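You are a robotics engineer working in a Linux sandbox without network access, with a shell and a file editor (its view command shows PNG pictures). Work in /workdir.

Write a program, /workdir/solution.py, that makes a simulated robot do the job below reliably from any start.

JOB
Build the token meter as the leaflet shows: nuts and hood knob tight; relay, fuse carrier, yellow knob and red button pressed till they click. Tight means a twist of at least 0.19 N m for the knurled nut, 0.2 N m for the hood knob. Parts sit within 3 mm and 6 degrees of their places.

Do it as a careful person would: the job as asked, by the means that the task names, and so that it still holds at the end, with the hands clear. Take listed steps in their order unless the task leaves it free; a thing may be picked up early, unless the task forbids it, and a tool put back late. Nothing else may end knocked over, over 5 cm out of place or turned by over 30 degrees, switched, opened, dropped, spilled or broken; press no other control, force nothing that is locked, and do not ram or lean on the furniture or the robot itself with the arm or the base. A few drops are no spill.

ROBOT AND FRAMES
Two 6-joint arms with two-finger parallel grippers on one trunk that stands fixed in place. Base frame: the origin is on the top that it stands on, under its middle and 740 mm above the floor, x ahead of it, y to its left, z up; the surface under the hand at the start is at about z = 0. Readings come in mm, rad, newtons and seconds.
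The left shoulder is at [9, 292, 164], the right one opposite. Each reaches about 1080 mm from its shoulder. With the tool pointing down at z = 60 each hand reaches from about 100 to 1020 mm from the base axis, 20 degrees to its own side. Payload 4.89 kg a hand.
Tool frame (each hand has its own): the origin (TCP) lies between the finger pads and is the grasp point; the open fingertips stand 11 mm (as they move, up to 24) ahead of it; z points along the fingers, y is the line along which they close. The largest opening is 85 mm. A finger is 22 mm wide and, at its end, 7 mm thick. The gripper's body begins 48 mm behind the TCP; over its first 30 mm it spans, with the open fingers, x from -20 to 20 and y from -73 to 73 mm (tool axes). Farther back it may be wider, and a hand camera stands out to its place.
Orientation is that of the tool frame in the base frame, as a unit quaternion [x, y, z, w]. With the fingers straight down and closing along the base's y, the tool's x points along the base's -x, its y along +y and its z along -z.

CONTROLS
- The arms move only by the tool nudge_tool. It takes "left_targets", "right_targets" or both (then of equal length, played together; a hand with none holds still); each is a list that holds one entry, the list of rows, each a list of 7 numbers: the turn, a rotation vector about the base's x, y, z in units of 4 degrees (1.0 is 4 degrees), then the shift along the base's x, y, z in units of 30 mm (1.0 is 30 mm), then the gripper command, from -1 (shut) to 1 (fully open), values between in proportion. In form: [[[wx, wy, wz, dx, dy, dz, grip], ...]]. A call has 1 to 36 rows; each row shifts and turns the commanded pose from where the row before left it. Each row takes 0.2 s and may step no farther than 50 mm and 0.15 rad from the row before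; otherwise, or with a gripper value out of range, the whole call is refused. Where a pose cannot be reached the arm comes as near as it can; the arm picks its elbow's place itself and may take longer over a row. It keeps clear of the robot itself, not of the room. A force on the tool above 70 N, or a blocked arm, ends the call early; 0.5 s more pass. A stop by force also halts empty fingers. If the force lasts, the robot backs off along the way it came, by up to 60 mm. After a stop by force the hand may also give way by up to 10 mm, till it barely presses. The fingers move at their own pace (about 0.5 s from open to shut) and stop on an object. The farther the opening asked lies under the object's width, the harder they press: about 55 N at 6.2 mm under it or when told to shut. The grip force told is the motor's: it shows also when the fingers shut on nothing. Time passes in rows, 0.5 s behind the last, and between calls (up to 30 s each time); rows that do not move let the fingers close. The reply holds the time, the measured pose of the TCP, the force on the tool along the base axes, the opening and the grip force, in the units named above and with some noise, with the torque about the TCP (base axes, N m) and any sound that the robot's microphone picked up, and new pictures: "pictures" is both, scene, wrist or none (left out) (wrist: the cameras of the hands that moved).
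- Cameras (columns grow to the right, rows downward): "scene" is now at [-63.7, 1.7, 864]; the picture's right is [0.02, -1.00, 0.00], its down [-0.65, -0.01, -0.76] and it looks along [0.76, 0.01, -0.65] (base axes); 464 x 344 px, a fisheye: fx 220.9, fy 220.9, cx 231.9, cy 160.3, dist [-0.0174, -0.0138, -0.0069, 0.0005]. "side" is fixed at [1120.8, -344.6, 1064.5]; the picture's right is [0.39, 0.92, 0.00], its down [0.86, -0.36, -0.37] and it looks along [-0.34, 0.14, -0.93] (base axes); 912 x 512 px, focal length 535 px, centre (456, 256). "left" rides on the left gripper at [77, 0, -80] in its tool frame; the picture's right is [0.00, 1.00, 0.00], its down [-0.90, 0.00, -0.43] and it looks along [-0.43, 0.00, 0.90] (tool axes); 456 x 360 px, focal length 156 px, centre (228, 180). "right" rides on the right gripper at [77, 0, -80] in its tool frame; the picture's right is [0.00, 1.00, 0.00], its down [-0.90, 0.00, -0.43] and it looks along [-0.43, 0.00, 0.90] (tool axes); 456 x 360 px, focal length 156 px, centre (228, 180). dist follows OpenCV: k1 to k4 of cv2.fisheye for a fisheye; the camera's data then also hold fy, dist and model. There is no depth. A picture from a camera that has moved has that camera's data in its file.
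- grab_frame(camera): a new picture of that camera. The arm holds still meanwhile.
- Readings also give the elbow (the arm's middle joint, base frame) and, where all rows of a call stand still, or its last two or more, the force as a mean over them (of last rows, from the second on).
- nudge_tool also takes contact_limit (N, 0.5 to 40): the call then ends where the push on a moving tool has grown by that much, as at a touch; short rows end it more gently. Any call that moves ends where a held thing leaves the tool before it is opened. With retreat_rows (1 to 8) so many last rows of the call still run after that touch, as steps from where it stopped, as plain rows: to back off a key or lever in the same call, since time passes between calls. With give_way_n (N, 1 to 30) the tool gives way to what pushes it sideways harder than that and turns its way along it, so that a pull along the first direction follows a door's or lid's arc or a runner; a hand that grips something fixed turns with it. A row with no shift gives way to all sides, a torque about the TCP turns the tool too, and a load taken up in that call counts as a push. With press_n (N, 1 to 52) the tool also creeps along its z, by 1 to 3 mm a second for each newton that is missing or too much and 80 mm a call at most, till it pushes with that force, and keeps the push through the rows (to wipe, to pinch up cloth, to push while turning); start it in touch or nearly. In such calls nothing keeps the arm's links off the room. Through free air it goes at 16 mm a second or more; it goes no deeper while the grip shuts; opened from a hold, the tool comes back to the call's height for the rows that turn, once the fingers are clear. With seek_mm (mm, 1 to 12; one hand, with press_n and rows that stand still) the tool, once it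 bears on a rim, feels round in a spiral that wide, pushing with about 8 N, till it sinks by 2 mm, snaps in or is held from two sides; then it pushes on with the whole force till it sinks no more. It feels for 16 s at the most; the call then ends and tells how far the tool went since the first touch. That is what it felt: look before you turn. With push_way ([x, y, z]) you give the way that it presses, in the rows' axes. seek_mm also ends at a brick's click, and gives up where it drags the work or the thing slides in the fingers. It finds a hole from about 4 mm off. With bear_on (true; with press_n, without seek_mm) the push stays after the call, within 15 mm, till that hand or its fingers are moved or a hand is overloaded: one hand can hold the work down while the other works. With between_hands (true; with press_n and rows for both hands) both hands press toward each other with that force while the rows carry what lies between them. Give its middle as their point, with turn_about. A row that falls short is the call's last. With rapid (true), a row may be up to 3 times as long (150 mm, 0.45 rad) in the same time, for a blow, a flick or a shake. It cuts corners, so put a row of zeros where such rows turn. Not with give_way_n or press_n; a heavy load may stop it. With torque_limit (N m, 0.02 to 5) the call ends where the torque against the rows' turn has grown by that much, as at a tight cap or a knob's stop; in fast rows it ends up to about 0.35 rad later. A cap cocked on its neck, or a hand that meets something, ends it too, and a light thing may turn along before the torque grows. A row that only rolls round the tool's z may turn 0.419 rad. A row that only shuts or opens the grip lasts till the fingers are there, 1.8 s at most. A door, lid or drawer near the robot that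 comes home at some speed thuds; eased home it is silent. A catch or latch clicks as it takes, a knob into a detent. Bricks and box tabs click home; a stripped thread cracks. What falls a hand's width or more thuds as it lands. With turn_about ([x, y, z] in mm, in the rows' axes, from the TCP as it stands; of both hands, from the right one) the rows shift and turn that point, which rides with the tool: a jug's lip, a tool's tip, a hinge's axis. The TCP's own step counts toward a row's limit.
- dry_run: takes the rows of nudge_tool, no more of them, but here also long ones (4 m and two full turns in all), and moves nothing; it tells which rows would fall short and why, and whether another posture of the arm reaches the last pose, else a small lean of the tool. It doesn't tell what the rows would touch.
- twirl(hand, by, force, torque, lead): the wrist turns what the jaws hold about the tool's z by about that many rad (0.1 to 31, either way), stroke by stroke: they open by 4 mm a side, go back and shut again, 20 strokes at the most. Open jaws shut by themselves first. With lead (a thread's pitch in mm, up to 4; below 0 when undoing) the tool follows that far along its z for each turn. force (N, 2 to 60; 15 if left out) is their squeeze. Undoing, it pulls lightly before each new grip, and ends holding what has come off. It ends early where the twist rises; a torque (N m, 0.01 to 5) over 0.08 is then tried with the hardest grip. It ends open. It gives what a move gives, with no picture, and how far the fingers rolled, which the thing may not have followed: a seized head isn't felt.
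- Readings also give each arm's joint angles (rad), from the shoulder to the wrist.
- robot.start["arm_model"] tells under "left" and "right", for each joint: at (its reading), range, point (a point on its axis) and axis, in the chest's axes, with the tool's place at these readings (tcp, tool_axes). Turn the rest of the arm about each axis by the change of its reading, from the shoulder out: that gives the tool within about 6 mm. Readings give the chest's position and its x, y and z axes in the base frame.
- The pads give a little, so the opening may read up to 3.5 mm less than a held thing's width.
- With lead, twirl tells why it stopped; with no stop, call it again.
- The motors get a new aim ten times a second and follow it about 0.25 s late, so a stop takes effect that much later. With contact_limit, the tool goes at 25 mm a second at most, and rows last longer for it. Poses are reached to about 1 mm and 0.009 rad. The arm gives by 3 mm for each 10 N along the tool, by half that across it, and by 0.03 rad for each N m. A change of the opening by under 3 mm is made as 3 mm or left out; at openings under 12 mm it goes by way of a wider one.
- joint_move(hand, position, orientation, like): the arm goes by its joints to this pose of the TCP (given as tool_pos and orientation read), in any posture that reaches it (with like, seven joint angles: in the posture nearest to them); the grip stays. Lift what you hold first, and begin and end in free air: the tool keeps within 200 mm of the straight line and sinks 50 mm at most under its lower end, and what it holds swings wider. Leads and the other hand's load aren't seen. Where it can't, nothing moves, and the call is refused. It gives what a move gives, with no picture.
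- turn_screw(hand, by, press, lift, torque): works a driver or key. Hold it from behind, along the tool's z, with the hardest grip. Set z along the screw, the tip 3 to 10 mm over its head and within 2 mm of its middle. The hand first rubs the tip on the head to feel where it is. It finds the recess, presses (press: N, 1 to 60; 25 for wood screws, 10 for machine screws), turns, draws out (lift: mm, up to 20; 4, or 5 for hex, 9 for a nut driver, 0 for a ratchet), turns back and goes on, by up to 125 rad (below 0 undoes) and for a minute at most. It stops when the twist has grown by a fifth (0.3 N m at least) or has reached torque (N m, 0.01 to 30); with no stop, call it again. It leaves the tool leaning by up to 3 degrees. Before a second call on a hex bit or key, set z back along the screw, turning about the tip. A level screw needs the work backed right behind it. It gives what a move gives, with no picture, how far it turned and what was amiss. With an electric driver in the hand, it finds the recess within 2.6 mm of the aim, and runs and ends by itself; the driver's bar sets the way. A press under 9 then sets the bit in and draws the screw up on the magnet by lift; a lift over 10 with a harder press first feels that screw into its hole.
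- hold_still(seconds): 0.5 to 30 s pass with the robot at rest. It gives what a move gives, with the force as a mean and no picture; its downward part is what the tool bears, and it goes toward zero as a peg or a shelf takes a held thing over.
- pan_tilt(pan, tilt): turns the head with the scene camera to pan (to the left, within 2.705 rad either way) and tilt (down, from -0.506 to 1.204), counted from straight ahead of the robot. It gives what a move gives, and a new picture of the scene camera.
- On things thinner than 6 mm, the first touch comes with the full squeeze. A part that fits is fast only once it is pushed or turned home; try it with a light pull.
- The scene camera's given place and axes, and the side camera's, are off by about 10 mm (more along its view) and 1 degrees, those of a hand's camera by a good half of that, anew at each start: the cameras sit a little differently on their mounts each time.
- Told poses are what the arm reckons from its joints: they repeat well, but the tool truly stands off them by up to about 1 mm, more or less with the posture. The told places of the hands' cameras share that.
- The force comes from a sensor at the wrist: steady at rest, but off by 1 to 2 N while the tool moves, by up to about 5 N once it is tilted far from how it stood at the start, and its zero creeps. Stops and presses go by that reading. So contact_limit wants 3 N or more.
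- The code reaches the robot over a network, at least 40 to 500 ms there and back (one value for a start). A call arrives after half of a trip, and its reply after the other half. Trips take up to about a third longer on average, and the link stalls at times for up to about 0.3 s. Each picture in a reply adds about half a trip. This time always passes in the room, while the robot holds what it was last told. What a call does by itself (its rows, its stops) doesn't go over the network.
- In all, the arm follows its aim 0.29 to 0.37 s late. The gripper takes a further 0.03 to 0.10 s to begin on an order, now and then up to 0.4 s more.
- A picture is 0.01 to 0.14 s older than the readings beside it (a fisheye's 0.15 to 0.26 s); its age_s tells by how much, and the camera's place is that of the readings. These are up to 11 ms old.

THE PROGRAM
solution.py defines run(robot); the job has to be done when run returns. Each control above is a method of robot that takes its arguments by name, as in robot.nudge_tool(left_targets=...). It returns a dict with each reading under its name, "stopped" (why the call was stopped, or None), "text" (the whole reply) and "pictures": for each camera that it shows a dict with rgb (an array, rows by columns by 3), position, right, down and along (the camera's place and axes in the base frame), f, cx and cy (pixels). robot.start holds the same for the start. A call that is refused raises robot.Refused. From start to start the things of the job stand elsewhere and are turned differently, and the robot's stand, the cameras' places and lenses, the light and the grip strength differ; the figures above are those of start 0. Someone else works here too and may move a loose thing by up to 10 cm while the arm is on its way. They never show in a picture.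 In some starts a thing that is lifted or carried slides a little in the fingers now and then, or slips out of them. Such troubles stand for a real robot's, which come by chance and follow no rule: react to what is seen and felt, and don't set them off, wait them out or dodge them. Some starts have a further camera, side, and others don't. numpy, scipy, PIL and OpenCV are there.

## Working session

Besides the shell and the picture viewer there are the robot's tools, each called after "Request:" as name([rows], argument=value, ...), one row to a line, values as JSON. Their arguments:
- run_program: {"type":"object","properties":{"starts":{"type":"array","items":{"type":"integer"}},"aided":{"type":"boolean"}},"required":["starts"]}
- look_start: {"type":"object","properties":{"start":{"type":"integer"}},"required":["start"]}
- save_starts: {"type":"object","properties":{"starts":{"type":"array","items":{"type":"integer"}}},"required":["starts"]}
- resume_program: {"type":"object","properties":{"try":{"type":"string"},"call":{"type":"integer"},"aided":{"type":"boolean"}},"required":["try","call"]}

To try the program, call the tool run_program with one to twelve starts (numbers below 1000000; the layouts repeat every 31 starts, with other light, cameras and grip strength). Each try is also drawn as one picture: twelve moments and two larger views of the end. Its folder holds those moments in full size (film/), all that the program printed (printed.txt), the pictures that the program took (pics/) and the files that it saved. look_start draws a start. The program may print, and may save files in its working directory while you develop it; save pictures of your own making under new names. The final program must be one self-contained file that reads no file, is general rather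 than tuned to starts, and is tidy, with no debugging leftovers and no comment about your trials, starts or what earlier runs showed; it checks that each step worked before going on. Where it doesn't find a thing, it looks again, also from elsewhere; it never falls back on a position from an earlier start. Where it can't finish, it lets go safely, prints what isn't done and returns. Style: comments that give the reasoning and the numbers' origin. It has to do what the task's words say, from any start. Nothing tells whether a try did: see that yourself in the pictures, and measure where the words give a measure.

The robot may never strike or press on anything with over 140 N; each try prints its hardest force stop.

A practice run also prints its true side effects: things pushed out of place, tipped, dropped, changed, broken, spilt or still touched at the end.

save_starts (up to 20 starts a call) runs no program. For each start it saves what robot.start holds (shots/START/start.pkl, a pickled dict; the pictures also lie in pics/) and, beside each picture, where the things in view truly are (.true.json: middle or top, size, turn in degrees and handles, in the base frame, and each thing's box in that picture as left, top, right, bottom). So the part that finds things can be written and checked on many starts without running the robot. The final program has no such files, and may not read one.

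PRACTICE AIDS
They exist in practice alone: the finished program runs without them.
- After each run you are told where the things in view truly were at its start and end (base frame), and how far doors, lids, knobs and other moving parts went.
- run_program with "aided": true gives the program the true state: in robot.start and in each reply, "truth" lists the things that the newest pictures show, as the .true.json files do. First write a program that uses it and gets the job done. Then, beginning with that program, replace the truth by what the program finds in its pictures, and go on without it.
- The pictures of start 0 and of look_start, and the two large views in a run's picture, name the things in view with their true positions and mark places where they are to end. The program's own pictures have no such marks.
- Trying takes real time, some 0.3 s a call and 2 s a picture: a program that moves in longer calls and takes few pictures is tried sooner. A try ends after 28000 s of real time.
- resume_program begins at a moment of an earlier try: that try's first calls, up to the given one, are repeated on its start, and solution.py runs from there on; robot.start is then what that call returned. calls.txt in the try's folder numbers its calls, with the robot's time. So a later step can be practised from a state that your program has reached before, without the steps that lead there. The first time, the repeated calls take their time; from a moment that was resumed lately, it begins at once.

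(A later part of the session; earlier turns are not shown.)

```bash
cd /workdir; cat src/m5_grasps.py src/m6_hand.py
```

```text
# ---------------------------------------------------------------- choosing grasps

SIDES = ('right', 'left')
LEANS = sorted(range(-55, 56, 5), key=abs)


@dataclasses.dataclass(eq=False)
class Grasp:
    """A hand's tool pose in the frame of the part that it holds."""
    side: str
    tool: np.ndarray
    width: float
    play: float = 10.0   # how much wider the fingers open to pass the part

    @property
    def gap(self):
        return min(self.width + self.play, 85.0)


def tool_for(grip, yaw, lean):
    """The tool pose for a grip, leaning about the closing line so that the pads stay flat."""
    a = math.radians(abs(lean))
    # The pad's end has cut corners; this is how far they hang below a point 8 mm up the pad.
    hang = max(8 * math.cos(a) + 8 * math.sin(a), 5 * math.cos(a) + 11 * math.sin(a))
    return (flat(grip.x, grip.y, yaw + (90 if grip.axis == 'x' else 0), grip.tips + hang)
            @ turn('y', lean) @ DOWN @ shift(z=8 - fingertip(grip.width)))


def upright(T):
    return T[2, 2] > 0.7


def extent(kind, T):
    """The lowest and highest corner of the box round a part in the pose T."""
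    x, y, z = kind.size
    corners = apply(T, list(itertools.product((-x / 2, x / 2), (-y / 2, y / 2), (0, z))))
    return corners.min(0), corners.max(0)


def resting(kind, T):
    """The part turned as in T, with its middle over the origin and its underside at z = 0."""
    low, high = extent(kind, T)
    return shift(*(-(low + high)[:2] / 2), -low[2]) @ T


def rests(kind):
    """The ways in which a part can rest: upright, upside down, or with its top toward x."""
    lying = [turn('y', 90) @ turn('z', spin) for spin in (0, 90, 180, 270)]
    return [resting(kind, T.round()) for T in (np.eye(4), turn('x', 180), *lying)]


def stance(kind, T):
    """Splits a pose into the rest that is nearest to it and the frame in which it rests so."""
    rest = max(rests(kind), key=lambda rest: rest[2, :3] @ T[2, :3])
    return T @ inv(rest), rest


def lies_flat(kind, T):
    """Whether a part in that pose rests on the mat, as nearly as pictures can tell."""
    frame = stance(kind, T)[0]
    return abs(frame[2, 3]) < 2.5 and frame[2, 2] > math.cos(math.radians(7))


def unrolled(kind, T):
    """Any roll about its axis will do for a round part. With this one, its y axis lies level."""
    if kind.turns != ROUND or abs(T[2, 2]) > 0.99:
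        return T
    return T @ turn('z', math.degrees(math.atan2(-T[2, 1], -T[2, 0])))


def turned_over(kind, T):
    return T @ shift(z=kind.size[2]) @ turn('x', 180)


def grasps_on(kind, rest, leans, sides=SIDES, grips=None):
    """Grasps from above on a part that rests so, the most upright first."""
    yaws = (0, 180)
    if upright(rest):
        grips = grips or kind.grips
    else:
        x, y, z = 2 * extent(kind, rest)[1] * (1, 1, 0.5)
        grips = grips or [Grip(axis, width, max(2, z - 16)) for axis, width in (('y', y), ('x', x))]
    if kind.turns == ROUND and abs(rest[2, 2]) > 0.7:
        yaws = ROUND
    return [Grasp(side, inv(rest) @ tool_for(grip, yaw, lean), grip.width)
            for lean in leans for side in sides for grip in grips for yaw in yaws
            if grip.width < 81]


def tight_grasps(kind, T, depth, play):
    """Every grasp of that depth on a part that may be slanted or hemmed in, the steepest first."""
    grasps, is_round = [], kind.turns == ROUND
    for rest, solid in itertools.product(rests(kind), kind.bulk[:1] if is_round else kind.bulk):
        if rest[2, :3] @ T[2, :3] > 0.5:
            low, high = np.sort(apply(rest, np.reshape(solid, (2, 3))), axis=0)
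            middle, size = (low + high) / 2, high - low
            # A round part on its side has to be held below its axis.
            top = middle[2] + 2 if is_round and not rest[2, 2] else high[2]
            grips = [Grip('xy'[k], size[k], max(top - depth, 2),
                          *(middle + aside * size * (k, 1 - k, 0))[:2])
                     for aside in ((0,) if is_round else (0, -0.35, 0.35)) for k in (0, 1)]
            # A leaning pad reaches less far down the part.
            leans = [lean for lean in LEANS if lean % 15 == 0 and abs(lean) < 3 * depth]
            grasps += [dataclasses.replace(grasp, play=play)
                       for grasp in grasps_on(kind, rest, leans, grips=grips)]
    downward = {grasp: np.abs(T[2, :3] @ grasp.tool[:3, :3]) for grasp in grasps}
    return sorted((grasp for grasp, (_, y, z) in downward.items() if y < 0.6 < z),
                  key=lambda grasp: -downward[grasp][2].round(2))


def landings(kind, grasp):
    """The rests in which a grasp can set the part down: pads upright, and 55 degrees of lean."""
    return [rest for rest in rests(kind) for _, y, z in [rest[2, :3] @ grasp.tool[:3, :3]]
            if abs(y) < 0.01 and z < -0.57]


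def way_up(tools):
    """The direction that leads most steeply up along the faces of the pads."""
    across = tools[..., :3, 1]
    return unit((0, 0, 1) - across[..., 2:] * across)


def grasp_clearance(kind, grasp, poses, room):
    """For each pose of the part, the least room while the hand comes down to it and closes."""
    hand = Solids([(np.eye(4), finger_boxes(grasp.gap) + HAND_BOXES)])
    passes = (kind.turns == ROUND or
              Solids([(np.eye(4), kind.bulk)]).distance_to_solids(hand, grasp.tool[None])[0] > 0.5)
    tools = np.reshape(poses, (-1, 4, 4)) @ grasp.tool
    least = np.where(passes & (hand.lowest(tools) > 1), np.inf, -1)
    for height, gap in ((0, grasp.gap), (20, grasp.gap), (40, grasp.gap), (0, grasp.width)):
        left = least > 0
        if left.any():
            there = tools[left]
            there[:, :3, 3] += height * way_up(there)
            least[left] = np.minimum(least[left], clearance(grasp.side, there, gap, room, (), True))
    return least


def workable(kind, grasp, poses, room, need=CLEAR):
    return grasp_clearance(kind, grasp, poses, room) > need


def fitting_choices(kind, place, room):
    """Grasps that can put a part in its place, each with the pose in which the part then ends."""
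    # Only the hood has play enough to go on from a leaning hand, or from the far arm.
    grasps = (grasps_on(kind, np.eye(4), (0, -10, 10, -20, 20, -30, 30)) if kind is HOOD
              else grasps_on(kind, np.eye(4), (0,), ['right'], kind.grips[:1]))
    for grasp in grasps:
        if kind.turns == ROUND:
            ends = [place @ tool_for(kind.grips[0], 0, 0) @ inv(grasp.tool)]
        else:
            ends = [place @ turn('z', yaw) for yaw in kind.turns]
        for end in ends:
            tools = [shift(z=z) @ end @ grasp.tool for z in (0, 90)]
            if (clearance(grasp.side, tools, grasp.width, room) > 2 * CLEAR).all():
                yield grasp, end
                break


def righting_choices(kind, rest, sides):
    """Grasps that lean by about 45 degrees, each with the rest a quarter turn nearer upright."""
    for yaw in (0,) if rest[0, 2] > 0.7 else (0, 90, 180, 270):
        before = turn('z', yaw) @ rest
        x, y, z = 2 * extent(kind, before)[1] * (1, 1, 0.5)
        after = stance(kind, turn('y', -90) @ before)[1]
        # A little toward the end that comes up, so that the fingers end clear of the mat.
        grip = Grip('y', y, max(2, z / 2 - 10), x / 8)
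        for lean, side, sign in itertools.product((45, 52, 38), sides, (1, -1)):
            if y < 81:
                tool = tool_for(grip, 90 - 90 * sign, sign * lean)
                yield Grasp(side, inv(before) @ tool, y), after


def free_spots(kind, rest, room, near):
    """Poses in which the part would rest on open mat, the nearest first."""
    places = sorted(itertools.product(range(580, 960, 30), range(-640, 260, 30)),
                    key=lambda at: math.dist(at, near))
    spots = np.array([flat(x, y, yaw) for x, y in places for yaw in range(0, 360, 30)]) @ rest
    return spots[room.distance_to_solids(Solids([(np.eye(4), kind.bulk)]), spots) > 22]


class Transfers:
    """Plans how a part gets to its place.

    A part that lies on its side, or where no fitting grasp reaches it, is first set down on a
    spot from which the rest can be done.
    """

    def __init__(self, thing, fits, room):
        self.kind, self.start, self.fits, self.room = thing.kind, thing.pose, fits, room
        self.near = (thing.pose[:2, 3] + 2 * fits[0][1][:2, 3]) / 3
        self.spots, self.destinations = {}, {}

    def moves(self, rest, leans, sides):
        """Grasps on the part as it rests, each with the rest in which it can set the part down."""
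        plain = [(grasp, rest) for grasp in grasps_on(self.kind, rest, leans, sides)]
        return plain if upright(rest) else [*righting_choices(self.kind, rest, sides), *plain]

    def onward(self, rest, stops):
        """Grasps from which the part reaches its place with that many more stops on the mat."""
        if stops:
            return (grasp for grasp, after in self.moves(rest, (0, -20, 20), ['right'])
                    if self.destination(grasp, after, stops - 1) is not None)
        return (grasp for grasp, _ in self.fits if upright(rest))

    def destination(self, grasp, rest, stops):
        """The nearest spot that this grasp can serve and an onward grasp can take from."""
        key = (grasp.side, grasp.tool.tobytes(), rest.tobytes(), stops)
        if key not in self.destinations:
            self.destinations[key] = next(self.handovers(grasp, rest, stops), None)
        return self.destinations[key]

    def handovers(self, grasp, rest, stops):
        if next(self.onward(rest, stops), None) is None:
            return
        if rest.tobytes() not in self.spots:
            self.spots[rest.tobytes()] = free_spots(self.kind, rest, self.room, self.near)
        spots = self.spots[rest.tobytes()]
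        for chunk in np.array_split(spots, len(spots) // 200 + 1):
            # With room to spare, since the part will not end exactly on the spot.
            chunk = chunk[workable(self.kind, grasp, chunk, self.room, 2 * CLEAR)]
            for second in self.onward(rest, stops) if len(chunk) else ():
                yield from chunk[workable(self.kind, second, chunk, self.room, 3 * CLEAR)]

    def first_stops(self, moves, *needs):
        """The moves that have the needed room, each with its spot; those with few stops first."""
        room_left = functools.cache(
            lambda grasp: grasp_clearance(self.kind, grasp, self.start, self.room)[0])
        for stops, need, (grasp, after) in itertools.product(range(3), needs, moves):
            if (stops or upright(after)) and room_left(grasp) > need:
                spot = self.destination(grasp, after, stops)
                if spot is not None:
                    yield grasp, spot, False

    def options(self):
        """Next transfers, the best first: a grasp, where it leads, and if that is the place."""
        kind, rest = self.kind, stance(self.kind, self.start)[1]
        if lies_flat(kind, self.start):
            for grasp, end in self.fits if upright(rest) else ():
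                if workable(kind, grasp, self.start, self.room)[0]:
                    yield grasp, end, True
            yield from self.first_stops(self.moves(rest, LEANS, SIDES), 3 * CLEAR, CLEAR)
            yield from self.first_stops(self.moves(rest, LEANS, SIDES), 0.5)
        # The less room there is, the less the fingers open and the shallower they hold.
        for depth, play, need in ((16, 10, 2), (16, 6, 1), (9, 8, 1), (9, 5, 0.3), (5, 5, 0.1)):
            moves = [(grasp, after) for grasp in tight_grasps(kind, self.start, depth, play)
                     for after in landings(kind, grasp)]
            yield from self.first_stops(moves, need)


# ---------------------------------------------------------------- one hand

class Hand:
    """Moves one arm and keeps its last readings."""

    def __init__(self, robot, side):
        self.robot, self.side = robot, side
        self.opening = 85.0
        self.mount = np.eye(4)   # how the camera truly sits, seen from where it is told to be
        self.load = []           # the pose in the tool frame and the boxes of what it holds
        self.clicked = False
        self.read(robot.start)
        self.aim = self.tool

    def read(self, reply):
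        self.reply = reply
        axes = Rotation.from_quat(reply[f'{self.side}_orientation']).as_matrix()
        self.tool = pose(reply[f'{self.side}_tool_pos'], axes)
        self.gap = reply[f'{self.side}_finger_gap']
        self.force = np.array(reply[f'{self.side}_ft_force'])
        self.twist = reply[f'{self.side}_moment'][2]
        # A push fit snaps as it goes home and pops as it comes out again.
        for sound in re.findall(r'\b(snap|pop)\b', reply['text']):
            self.clicked = sound == 'snap'

    def row(self, a, b):
        spin = Rotation.from_matrix(b[:3, :3] @ a[:3, :3].T).as_rotvec(degrees=True)
        return [*(spin / 4).tolist(), *((b - a)[:3, 3] / 30).tolist(), self.opening / 42.5 - 1]

    def send(self, tools, pictures=None, **limit):
        """Runs through the poses, one row each. Returns whether the limit ended it early."""
        for first in range(0, len(tools), 36):
            batch = tools[first:first + 36]
            options = {f'{self.side}_targets': [list(map(self.row, [self.aim, *batch], batch))]}
            if pictures and first + 36 >= len(tools):
                options['pictures'] = pictures
            self.read(self.robot.nudge_tool(**options, **limit))
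            stopped = self.reply['stopped'] or ''
            self.follow(batch[-1], stopped)
            if 'asked' in stopped:
                return True
            if 'left the tool' in stopped:
                raise Slipped(f'the part slipped out of the {self.side} hand')
            if stopped:
                raise Trouble(stopped)
        return False

    def follow(self, goal, stopped):
        """Keeps track of the pose that the motors aim at, since rows count from there."""
        if "row's line" in stopped:
            a, b, at = (to_chart(self.side, T) for T in (self.aim, goal, self.tool))
            self.aim = from_chart(np.array([a + unit(b - a) * (unit(b - a) @ (at - a))]))[0]
        elif stopped or np.linalg.norm(self.force) < 3 and apart(goal, self.tool)[0] > 8:
            note('resync', apart(goal, self.tool))  #D
            self.aim = self.tool
        else:
            self.aim = goal

    def move(self, goal, stride=20, **options):
        a, b = to_chart(self.side, self.aim), to_chart(self.side, goal)
        return self.send(from_chart(steps_between(a, b, stride, 6)), **options)

    def rise(self, height, stride=10, **options):
        return self.move(shift(z=height) @ self.aim, stride, **options)

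    def lower(self, height, limit=5, way=np.array((0, 0, 1))):
        """Goes down along the way till the TCP is at that height. Returns whether it touched."""
        step = way * (height - self.tool[2, 3]) / way[2]
        return self.move(shift(*step) @ self.aim, 2, contact_limit=limit)

    def swing(self, goal, opening, stride, **limit):
        """Sets the fingers, then rolls the wrist to the goal by so many degrees a row."""
        angle, self.opening = change(self.aim, goal)[5], opening
        angles = np.linspace(-angle, 0, math.ceil(abs(angle) / stride) + 1)
        return self.send([self.aim, *(goal @ turn('z', a) for a in angles)], **limit)

    def grip(self, opening, **options):
        self.opening = min(max(opening, 0.0), 85.0)
        self.send([self.aim] * 2, **options)

    def settle(self, goal, stride=8):
        """Goes to the goal and makes up for the miss. The joints step by about 1 mm at the tool."""
        self.move(goal, stride)
        for _ in range(3):
            if np.hypot(*(goal - self.tool)[:2, 3]) < 0.55 and apart(self.tool, goal)[1] < 0.6:
                break
            self.move(nudged(self.aim, 0.8 * change(self.tool, goal)))

    def press(self, most, deepest):
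        """Pushes down till a click, that force or that height of the TCP.

        The arm gives about 1 mm for each 2 N, so a stroke of 3 mm adds 6 N at most. Returns the
        greatest force that was borne before the last stroke.
        """
        borne = 0.0
        for _ in range(20):
            if self.clicked or self.force[2] > most or self.tool[2, 3] < deepest:
                break
            borne = max(borne, self.force[2])
            self.rise(-3, 1)
        return borne

    def ease_off(self):
        for _ in range(4):
            if self.force[2] > 4:
                self.rise(self.force[2] / 2 - 1, 3)

    def travel(self, goal, room, **options):
        """Goes to the goal by a way that is clear of the room."""
        corners = route(self.side, self.aim, goal, max(self.gap, self.opening), room, self.load)
        if corners is None:
            raise Trouble(f'the {self.side} hand has no free way to {goal[:3, 3].round()}')
        tools = []
        for a, b in zip(corners, corners[1:]):
            # The arm follows 0.3 s late and would cut a corner at which the rows do not wait.
            leg = list(from_chart(steps_between(a, b, 25 if self.load else 35, 6)))
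            tools += leg + leg[-1:]
        self.send(tools + tools[-1:], **options)

    def look(self, tools, room):
        """Takes a picture from the first of these poses that has room."""
        for tool in tools:
            if clearance(self.side, tool, self.opening, room, self.load)[0] > 2 * CLEAR:
                self.travel(tool, room, pictures='wrist')
                return View(self)
        raise Trouble(f'the {self.side} hand has no room for a look')
```

```bash
cd /workdir; cat src/m6a_colour.py src/m7_bench.py
```

```text
# ---------------------------------------------------------------- finding things by colour

# Each paint from shade to glare, as a camera shows it where it shows the mat like MAT.
MAT = (97, 148, 190)
PAINTS = {
    'grey': ((35, 42, 45), (110, 128, 133), (250, 255, 255)),
    'white': ((110, 122, 126), (255, 255, 255)),
    'beige': ((55, 60, 52), (183, 190, 172), (255, 255, 242)),
    'black': ((0, 2, 6), (6, 18, 34), (50, 60, 70)),
    'green': ((3, 20, 8), (15, 75, 35), (50, 135, 85), (120, 165, 150)),
    'blue': ((0, 12, 60), (10, 48, 135), (50, 122, 215), (160, 208, 253)),
    'red': ((70, 10, 15), (190, 40, 45), (253, 180, 190)),
    'orange': ((110, 55, 20), (225, 145, 55), (250, 205, 150)),
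    'brass': ((35, 35, 12), (107, 88, 25), (225, 195, 100), (250, 245, 215)),
    'yellow': ((70, 65, 15), (225, 215, 70), (255, 255, 190)),
}


def tones(rgb, mat):
    """Two colour ratios and the lightness against the mat. Adding 40 calms the dark pixels."""
    logs = np.log(np.asarray(rgb, np.float32) + 40)
    light = logs.mean(-1) - np.log(np.float32(mat) + 40).mean()
    return np.array([logs[..., 0] - logs[..., 1], logs[..., 1] - logs[..., 2], light / 3])


def likeness(seen, wanted, width):
    """From 0 to 1, how near each seen tone comes to any of the wanted ones."""
    miss = functools.reduce(np.minimum, (sum((a - b) ** 2 for a, b in zip(seen, tone))
                                         for tone in wanted))
    return 1 / (1 + (miss / width ** 2) ** 2)


def covered(pixels, size):
    """A mask of the convex hull round these pixels."""
    hull = cv2.convexHull(np.ascontiguousarray(pixels, np.int32))
    return cv2.fillConvexPoly(np.zeros(size, np.uint8), hull, 1) > 0


class Colours:
    """For each pixel of a picture, how much speaks for a paint and against the mat."""

    def __init__(self, rgb, fingers):
        # Glare and shade change the mat's colour, but smoothly, while things have sharp outlines.
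        logs = np.log(cv2.GaussianBlur(rgb, (0, 0), 1.2) + 40)
        slope = np.hypot(cv2.Sobel(logs, -1, 1, 0), cv2.Sobel(logs, -1, 0, 1)).max(-1) / 8
        blueness = logs[..., 2:] - logs[..., :2]
        blue = (blueness > (0.12, 0.04)).all(-1) & (blueness[..., 0] < 0.9) & (rgb[..., 2] > 50)
        smooth = np.uint8(blue & (slope < 0.02) & ~fingers)
        patches = cv2.connectedComponents(smooth, connectivity=4)[1]
        areas = np.r_[0, np.bincount(patches.ravel())[1:]]
        self.bare = (areas > max(0.1 * areas.max(), 300))[patches]
        self.table, mat = np.ones(self.bare.shape, bool), np.float32(MAT)
        if self.bare.any():
            self.table = covered(np.argwhere(self.bare)[:, ::-1], self.bare.shape)
            mat = np.median(rgb[self.bare], 0)
        local = mat
        weights = np.float32(self.bare)
        for size in ((81, 81), (25, 25)):
            local = ((cv2.blur(rgb * weights[..., None], size) + 0.03 * local)
                     / (cv2.blur(weights, size)[..., None] + 0.03))
        self.tones = tones(cv2.GaussianBlur(rgb, (3, 3), 0.6), mat)
        shades = (tones(local * shade, mat) for shade in (0.5, 0.65, 0.8, 1, 1.1))
        self.mat = likeness(self.tones, shades, 0.08)
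        self.fingers, self.known = fingers, {}

    def like(self, marks):
        """How near each pixel comes to the scale that runs through these colours."""
        if marks not in self.known:
            scale = np.vstack([np.linspace(a, b, 6) for a, b in zip(marks, marks[1:])])
            self.known[marks] = likeness(self.tones, tones(scale, MAT).T, 0.14)
        return self.known[marks]

    def evidence(self, paint, rival):
        """From -1 to 1. rival tells how well each pixel is explained by something else."""
        like = self.like(PAINTS[paint])
        found = like - rival - 0.3 * (1 - like) * (1 - rival)
        return np.where(self.bare, np.minimum(found, -0.5), found)


def silhouette(view, T, boxes):
    """The pixels that these boxes cover, and two more all round."""
    mask = np.zeros(view.rgb.shape[:2], bool)
    for b in boxes:
        ends = np.array(box_lines(b))
        points = apply(T, np.linspace(ends[:, 0], ends[:, 1], 12).reshape(-1, 3))
        points = points[apply(inv(view.camera), points)[:, 2] > 5]
        if len(points):
            mask |= covered(view.project(points), mask.shape)
    return cv2.dilate(np.uint8(mask), np.ones((5, 5), np.uint8)) > 0


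class Search:
    """Looks for one kind of thing in some views.

    The blanked things are left out of the pictures. On the backdrop's things, which the part may
    lie against, only what differs from their own paint counts.
    """

    def __init__(self, kind, views, blanked=(), backdrop=()):
        self.kind, self.views, self.images = kind, views, []
        for view in views:
            colours = view.colours
            shown, rival = colours.table.copy(), colours.mat
            for thing in backdrop:
                for paint, boxes in thing.kind.coats():
                    there = silhouette(view, thing.pose, boxes)
                    # Without its glare the plate can be told from the white track.
                    marks = PAINTS[paint][:2 if kind is TRACK else None]
                    shown, rival = shown | there, np.maximum(rival, there * colours.like(marks))
            shown &= ~colours.fingers
            for T, boxes in (solid for thing in blanked for solid in thing.solids()):
                shown &= ~silhouette(view, T, boxes)
            layers = [shown * colours.evidence(paint, rival) for paint in kind.paints]
            self.images.append(np.float32(np.dstack([*layers, shown])))

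    def read(self, k, points):
        """The evidence for both paints, and whether the place is shown at all."""
        view = self.views[k]
        pixels = view.project(points)
        inside = (np.abs(pixels - view.centre) < view.centre).all(-1, keepdims=True)
        return sample(self.images[k], pixels) * inside

    def leads(self, area, heights):
        """Points at these heights where the paints gather in all views, the strongest first."""
        ticks = (np.arange(*ends, 4.0) for ends in area)
        grid = np.stack(np.meshgrid(*ticks, heights), -1)
        read = sum(np.stack([layers[..., :2].max(-1), layers[..., 2]])
                   for layers in (self.read(k, grid) for k in range(len(self.views))))
        width = np.ptp(self.kind.shape.edges(np.zeros(3), 5)[0], axis=0)[:2].mean()
        found = cv2.GaussianBlur(np.maximum(read[0] / (read[1] + 0.5), 0), (0, 0), width / 16)
        grid, found = grid.reshape(-1, 3), found.ravel()
        while found.max() > 0.02:
            place = grid[found.argmax()]
            yield place
            found[np.linalg.norm((grid - place)[:, :2], axis=1) < width / 2 + 18] = 0

    def contrast(self, T, offsets=np.zeros((1, 3))):
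        """For each offset from the pose T, how much more paint lies in the outline than round it.

        It is near 1 for a perfect match, and near 0 on bare mat or inside a larger patch.
        """
        shape, size = self.kind.shape, np.array(self.kind.size)
        middle, rim = size * (0, 0, 0.5), 2.5 + 0.04 * size.max()
        radius = np.linalg.norm(size) / 2 + rim
        grid = np.mgrid[-radius:radius:0.6 * rim, -radius:radius:0.6 * rim].reshape(2, -1).T
        sums = np.zeros((2, 2, len(offsets)))
        for k, view in enumerate(self.views):
            eye = apply(inv(T), view.camera[:3, 3])
            across = np.linalg.svd([middle - eye])[2][1:]
            rays = middle - eye + grid @ across
            inner, outer = shape.depths(eye, rays), shape.depths(eye, rays, rim)
            hit = np.isfinite(inner.min(1))
            near = np.isfinite(outer.min(1)) & ~hit
            for j, (depths, chosen) in enumerate(((inner, hit), (outer, near))):
                depths = depths[chosen]
                points = apply(T, eye + rays[chosen] * depths.min(1, keepdims=True))
                read = self.read(k, points + offsets[:, None])
                paint = np.where(depths.argmin(1) > 0, read[..., 1], read[..., 0])
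                sums[j] += np.array([paint.sum(1), read[..., 2].sum(1)]) / max(len(points), 1)
        # What is hardly shown must not score high.
        inside, around = sums[:, 0] / (sums[:, 1] + 0.25)
        return (inside - around) / 2

    def improve(self, frame, rest, turns, *ticks):
        """The best contrast among these turns and shifts of the frame, and that frame."""
        offsets = np.array(list(itertools.product(*ticks)))
        scores = np.array([self.contrast(frame @ spin @ rest, offsets) for spin in turns])
        i, j = np.unravel_index(scores.argmax(), scores.shape)
        return scores[i, j], shift(*offsets[j]) @ frame @ turns[i]

    def level_poses(self, area, rests):
        """The poses in which the part matches best if it rests in one of these ways."""
        kind, rough = self.kind, []
        ticks = np.linspace(-1, 1, 7) * (0.25 * max(kind.size) + 4)
        for rest in rests:
            yaws = range(0, 360 // (len(kind.turns) if abs(rest[2, 2]) > 0.7 else 1), 15)
            low, high = (corner[2] for corner in extent(kind, rest))
            for lead in itertools.islice(self.leads(area, [0.4 * low + 0.6 * high]), 6):
                turns = [turn('z', yaw) for yaw in yaws]
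                rough.append((*self.improve(flat(*lead[:2]), rest, turns, ticks, ticks, [0]), rest))
        for _, frame, rest in sorted(rough, key=lambda found: -found[0])[:2 + len(rests)]:
            for scale in (2, 4, 8):
                turns = [turn('z', yaw / scale) for yaw in range(-24, 25, 12)]
                frame = self.improve(frame, rest, turns, ticks / scale, ticks / scale, [0])[1]
            yield frame @ rest

    def free_poses(self, point):
        """For each way up, the poses near the point in which the part matches best."""
        kind = self.kind
        span = 0.15 * max(kind.size) + 4
        wide, near = (np.linspace(-span, span, count) for count in (5, 3))
        for tilt, spin in itertools.product(range(0, 31 if kind is HOOD else 181, 30), range(0, 360, 45)):
            if spin >= 360 / len(kind.turns) or spin and tilt in (0, 180):
                continue
            rest = turn('y', tilt) @ turn('z', spin) @ shift(z=-kind.size[2] / 2)
            # The colours alone hardly tell a half turn; the edges do.
            for half in (0, 180):
                turns = [turn('z', half + yaw) for yaw in range(0, 180, 15)]
                frame = self.improve(shift(*point), rest, turns, wide, wide, wide)[1]
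                for scale in (3, 4, 8, 12):
                    turns = [turn(axis, angle / scale) for axis in 'xyz' for angle in (-40, 40)]
                    score, frame = self.improve(frame, rest, [np.eye(4), *turns], *[near / scale] * 3)
                yield score, frame @ rest


# ---------------------------------------------------------------- what stands where

AREA = ((440, 1040), (-760, 400))   # where the hands can work, in x and y
SURE = 0.9                          # a match this good is the part; see Bench.match


def as_seen(view, step, T):
    """The pose that looks to the view as T would look to its camera moved by that step."""
    return view.camera @ inv(nudged(view.camera, step)) @ T


def calibrate_on_fingers(hand, views):
    """Finds how the camera sits on the hand from where it sees the pads."""
    def fit(mount, spread, reaches):
        hand.mount = mount
        step, share = align(lambda x: [(view, pad_edges(view.gap), as_seen(view, x, view.tool), ())
                                       for view in views], spread, reaches)
        return share, nudged(mount, step)

    starts = itertools.product(range(-12, 13, 4), range(-12, 13, 4), range(-18, 19, 9))
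    rough = max((fit(shift(*start), (8, 8, 12, 0.1, 0.1, 0.1), (6, 4, 2)) for start in starts),
                key=lambda found: found[0])
    share, hand.mount = fit(rough[1], (8, 8, 12, 0.6, 0.6, 0.6), (2, 1.5, 1.5))
    note('mount', hand.side, six(hand.mount), share)  #D


def around(point, reach=170):
    return [(at - reach, at + reach) for at in point[:2]]


class Bench:
    """The leaflet, the plate and the parts, as they were last seen."""

    def __init__(self):
        self.leaflet = self.plate = None
        self.things = []

    def fitted(self):
        return [thing for thing in self.things if thing.fitted]

    def loose(self):
        return [thing for thing in self.things if not thing.fitted]

    def base_of(self, step):
        return next(thing for thing in self.fitted() if thing.kind is step.base)

    def room(self, *without, spare=0):
        """All that the arms keep clear of. Till the leaflet is found it may be anywhere."""
        leaflet = (self.leaflet.solids(spare) if self.leaflet
                   else [(np.eye(4), [box(700, 0, 740, 1600, 0, 275)])])
        return Solids([(np.eye(4), FURNITURE), *leaflet,
                       *(solid for t in self.things if t not in without for solid in t.solids())])

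    def screens(self, view, thing, T):
        """What may hide the thing, if it stood in the pose T."""
        near = [t for t in self.things if t is not thing
                and apart(t.pose, T)[0] < 60 + max(t.kind.size) + max(thing.kind.size)]
        return [(view.tool, view.fingers), *((t.pose, t.kind.shape) for t in near)]

    def refine(self, thing, T, views, reaches):
        """Fits the thing's edges, starting from T. Returns its pose and the share of them found."""
        frame, rest = stance(thing.kind, T)
        if lies_flat(thing.kind, T):
            frame, spread = flat(*frame[:2, 3], yaw_of(frame)), (5, 5, 0.1, 0.01, 0.01, 5)
        else:
            spread = (5, 5, 4, 12, 12, 12)
        screens = [self.screens(view, thing, T) for view in views]
        step, share = align(lambda x: [(view, thing.kind.shape, nudged(frame, x) @ rest, hiding)
                                       for view, hiding in zip(views, screens)], spread, reaches)
        return nudged(frame, step) @ rest, share

    def search(self, thing, views):
        """A search by colour in which the other things cannot be taken for this one."""
        others = [t for t in self.things if t is not thing]
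        backdrop = [t for t in others if thing.lost and t.kind is not thing.kind]
        leaflet = [self.leaflet] if self.leaflet else []
        return Search(thing.kind, views, [t for t in others + leaflet if t not in backdrop], backdrop)

    def match(self, thing, T, search):
        """How well colours and edges agree with a pose near T, and that pose.

        The contrast counts twice and the share of edges once. Shadows and other things seldom
        pass 0.8, while the part itself gives about 1.5.
        """
        # The colours place a large thing less exactly than a small one.
        wide = (20, 14, 9) if thing.kind is LEAFLET else ()
        T, share = self.refine(thing, T, search.views, (*wide, 5, 3, 2, 1.5))
        return 2 * search.contrast(T)[0] + share, T

    def find(self, thing, views, area, ways):
        """The best match in the area for a thing that rests in one of these ways."""
        search, found = self.search(thing, views), [(0.0, thing.pose)]
        for T in search.level_poses(area, ways):
            frame, rest = stance(thing.kind, T)
            # The colours alone hardly tell a quarter or half turn; the edges do.
            yaws = (0, 90) if thing.kind in BLOCKS else (0,) if 180 in thing.kind.turns else (0, 180)
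            for yaw in yaws:
                found.append(self.match(thing, frame @ turn('z', yaw) @ rest, search))
        note('find', thing.kind.name, sorted(round(f[0], 2) for f in found)[::-1][:4], six(max(found, key=lambda match: match[0])[1]))  #D
        return max(found, key=lambda match: match[0])

    def take_stock(self, kinds, views):
        """Finds these parts anew, the large ones first. Returns whether all are beyond doubt."""
        self.things = []
        for kind in sorted(kinds, key=lambda kind: -np.prod(kind.size)):
            thing = Thing(kind, np.eye(4))
            ways = [rests(kind)[k] for k in ((2, 0) if kind in BLOCKS else (0,))]
            score, thing.pose = self.find(thing, views, AREA, ways)
            if score > 0.7 * SURE:
                thing.lost = score < SURE
                self.things.append(thing)
        return sum(not thing.lost for thing in self.things) == len(kinds)

    def recognise(self, thing, views):
        """Finds a loose part that stands as it did, where it was or nearby."""
        score, T = self.match(thing, thing.pose, self.search(thing, views))
        note('recognise', thing.kind.name, score, change(thing.pose, T))  #D
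        if score < 1.3 * SURE:
            other = self.find(thing, views, around(T[:3, 3]), [stance(thing.kind, T)[1]])
            if other[0] > score + 0.2:
                score, T = other
        if score > SURE:
            thing.pose = T
        return score > SURE

    def traces(self, thing, views, area):
        """Points at which a lost part may be, on the mat or on other things."""
        heights = np.arange(4, 100, 8) + thing.kind.size[2] / 4
        return self.search(thing, views).leads(area, heights)

    def judge(self, thing, T, search):
        """Like match, but it tells one way up from another, whose outline may be much the same.

        Edges count against a pose if they cross what should be plain faces. So does reaching
        into the mat, while lying flat on it is a little likelier than any slant.
        """
        kind, views = thing.kind, search.views
        score, T = self.match(thing, self.refine(thing, T, views, (7, 5, 3))[0], search)
        stray, own = sum(view.stray_edges(kind.shape, T, self.screens(view, thing, T))
                         for view in views)
        sunk = max(-1.5 - apply(T, kind.shape.edges(np.zeros(3), 2)[0])[:, 2].min(), 0)
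        DETAIL.append((score - stray / (own + 20) - 0.05 * sunk + 0.04 * lies_flat(kind, T), T, score, stray / (own + 20), search.contrast(T)[0], sunk))  #D
        return score - stray / (own + 20) - 0.05 * sunk + 0.04 * lies_flat(kind, T), T

    def identify(self, thing, views, point):
        """Finds from close views how a lost part lies round the point. Returns score and pose."""
        kind, search, starts = thing.kind, self.search(thing, views), []
        rough = sorted(search.free_poses(point), key=lambda match: -match[0])
        for T in [T for contrast, T in rough[:30] if contrast > rough[0][0] - 0.15]:
            frame, rest = stance(kind, unrolled(kind, T))
            starts.append(T)
            if frame[2, 3] < 7 and frame[2, 2] > 0.9:
                starts.append(flat(*apply(T, (0, 0, kind.size[2] / 2))[:2], yaw_of(frame)) @ rest)
        score, T = max((self.judge(thing, unrolled(kind, T), search) for T in starts),
                       key=lambda match: match[0])
        # Where the two ends look alike, the part is taken to point as it did.
        if kind in (*BLOCKS, MAGNET, RAIL) and T[:3, 2] @ thing.pose[:3, 2] < 0:
            T = turned_over(kind, T)
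        note('identify', kind.name, score, six(stance(kind, unrolled(kind, T))[0]), stance(kind, unrolled(kind, T))[1][2, :3])  #D
        return score, unrolled(kind, T)

    def refresh(self, view, *known):
        """Looks for the other loose parts that are gone from where this view should show them."""
        for thing in self.loose():
            corners = np.array(list(itertools.product(*zip(*extent(thing.kind, thing.pose)))))
            if (thing not in known and not thing.lost and apart(view.camera, thing.pose)[0] < 380
                    and view.shows(corners, [(view.tool, view.fingers)]).all()
                    and Search(thing.kind, [view]).contrast(thing.pose)[0] < 0.05):
                self.recognise(thing, [view])

    def close_meter(self):
        """What is under the hood can be forgotten."""
        self.things = [t for t in self.things if t.kind in (PLATE, HOOD) or not t.fitted]

    def move_meter(self, motion):
        for thing in self.fitted():
            thing.pose = motion @ thing.pose

    def measure_meter(self, views, reaches=(4, 2.5, 1.5, 1.5), camera=1e-3):
        """Fits the plate with all that is on it as one body. Returns whether it is there.

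        The arm's reckoning is off by up to 1 mm, differently in each posture, so the meter is
        measured anew from where the hand is to work. With views from several sides the camera's
        place on the hand is corrected as well.
        """
        guides = [(view, t, self.screens(view, t, t.pose)) for view in views
                  for t in self.fitted() if t.kind in (PLATE, HOOD)]
        plate = self.plate.pose

        def motion(x):
            return plate @ flat(*x[6:9], x[9] - plate[2, 3]) @ inv(plate)

        x, share = align(lambda x: [(view, t.kind.shape, as_seen(view, x[:6], motion(x) @ t.pose),
                                     hiding) for view, t, hiding in guides],
                         np.r_[camera * np.array((2, 2, 2, 0.4, 0.4, 0.4)), 2, 2, 1, 0.15], reaches)
        note('meter', x if camera > 0.1 else x[6:], share)  #D
        if share > 0.38:
            self.move_meter(motion(x))
            views[0].hand.mount = nudged(views[0].hand.mount, x[:6])
        return share > 0.38

    def measure_part(self, thing, view):
        """Fits one part of the meter by itself. Returns whether it is in its place."""
        T, screens = thing.pose, self.screens(view, thing, thing.pose)
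        x, share = align(lambda x: [(view, thing.kind.shape, T @ flat(*x), screens)],
                         (2, 2, 2), (4, 3, 2, 1.5, 1.5))
        note('part', thing.kind.name, x, share)  #D
        there = share > 0.25 and math.hypot(*x[:2]) < 3.5
        if there:
            thing.pose = T @ flat(*x)
        return there

    def find_meter(self, views):
        """Searches for the meter round where it was, by its hood if that is on."""
        guide = [t for t in self.fitted() if t.kind in (PLATE, HOOD)][-1]
        everything, self.things = self.things, self.loose()
        height = guide.pose[2, 3]
        T = self.find(guide, views, around(guide.pose[:3, 3], 250), [shift(z=height)])[1]
        self.things, motion = everything, flat(*T[:2, 3], yaw_of(T), height) @ inv(guide.pose)
        self.move_meter(motion)
        if not self.measure_meter(views, (9, 6, 4, 3, 2, 1.5)):
            self.move_meter(inv(motion))
```

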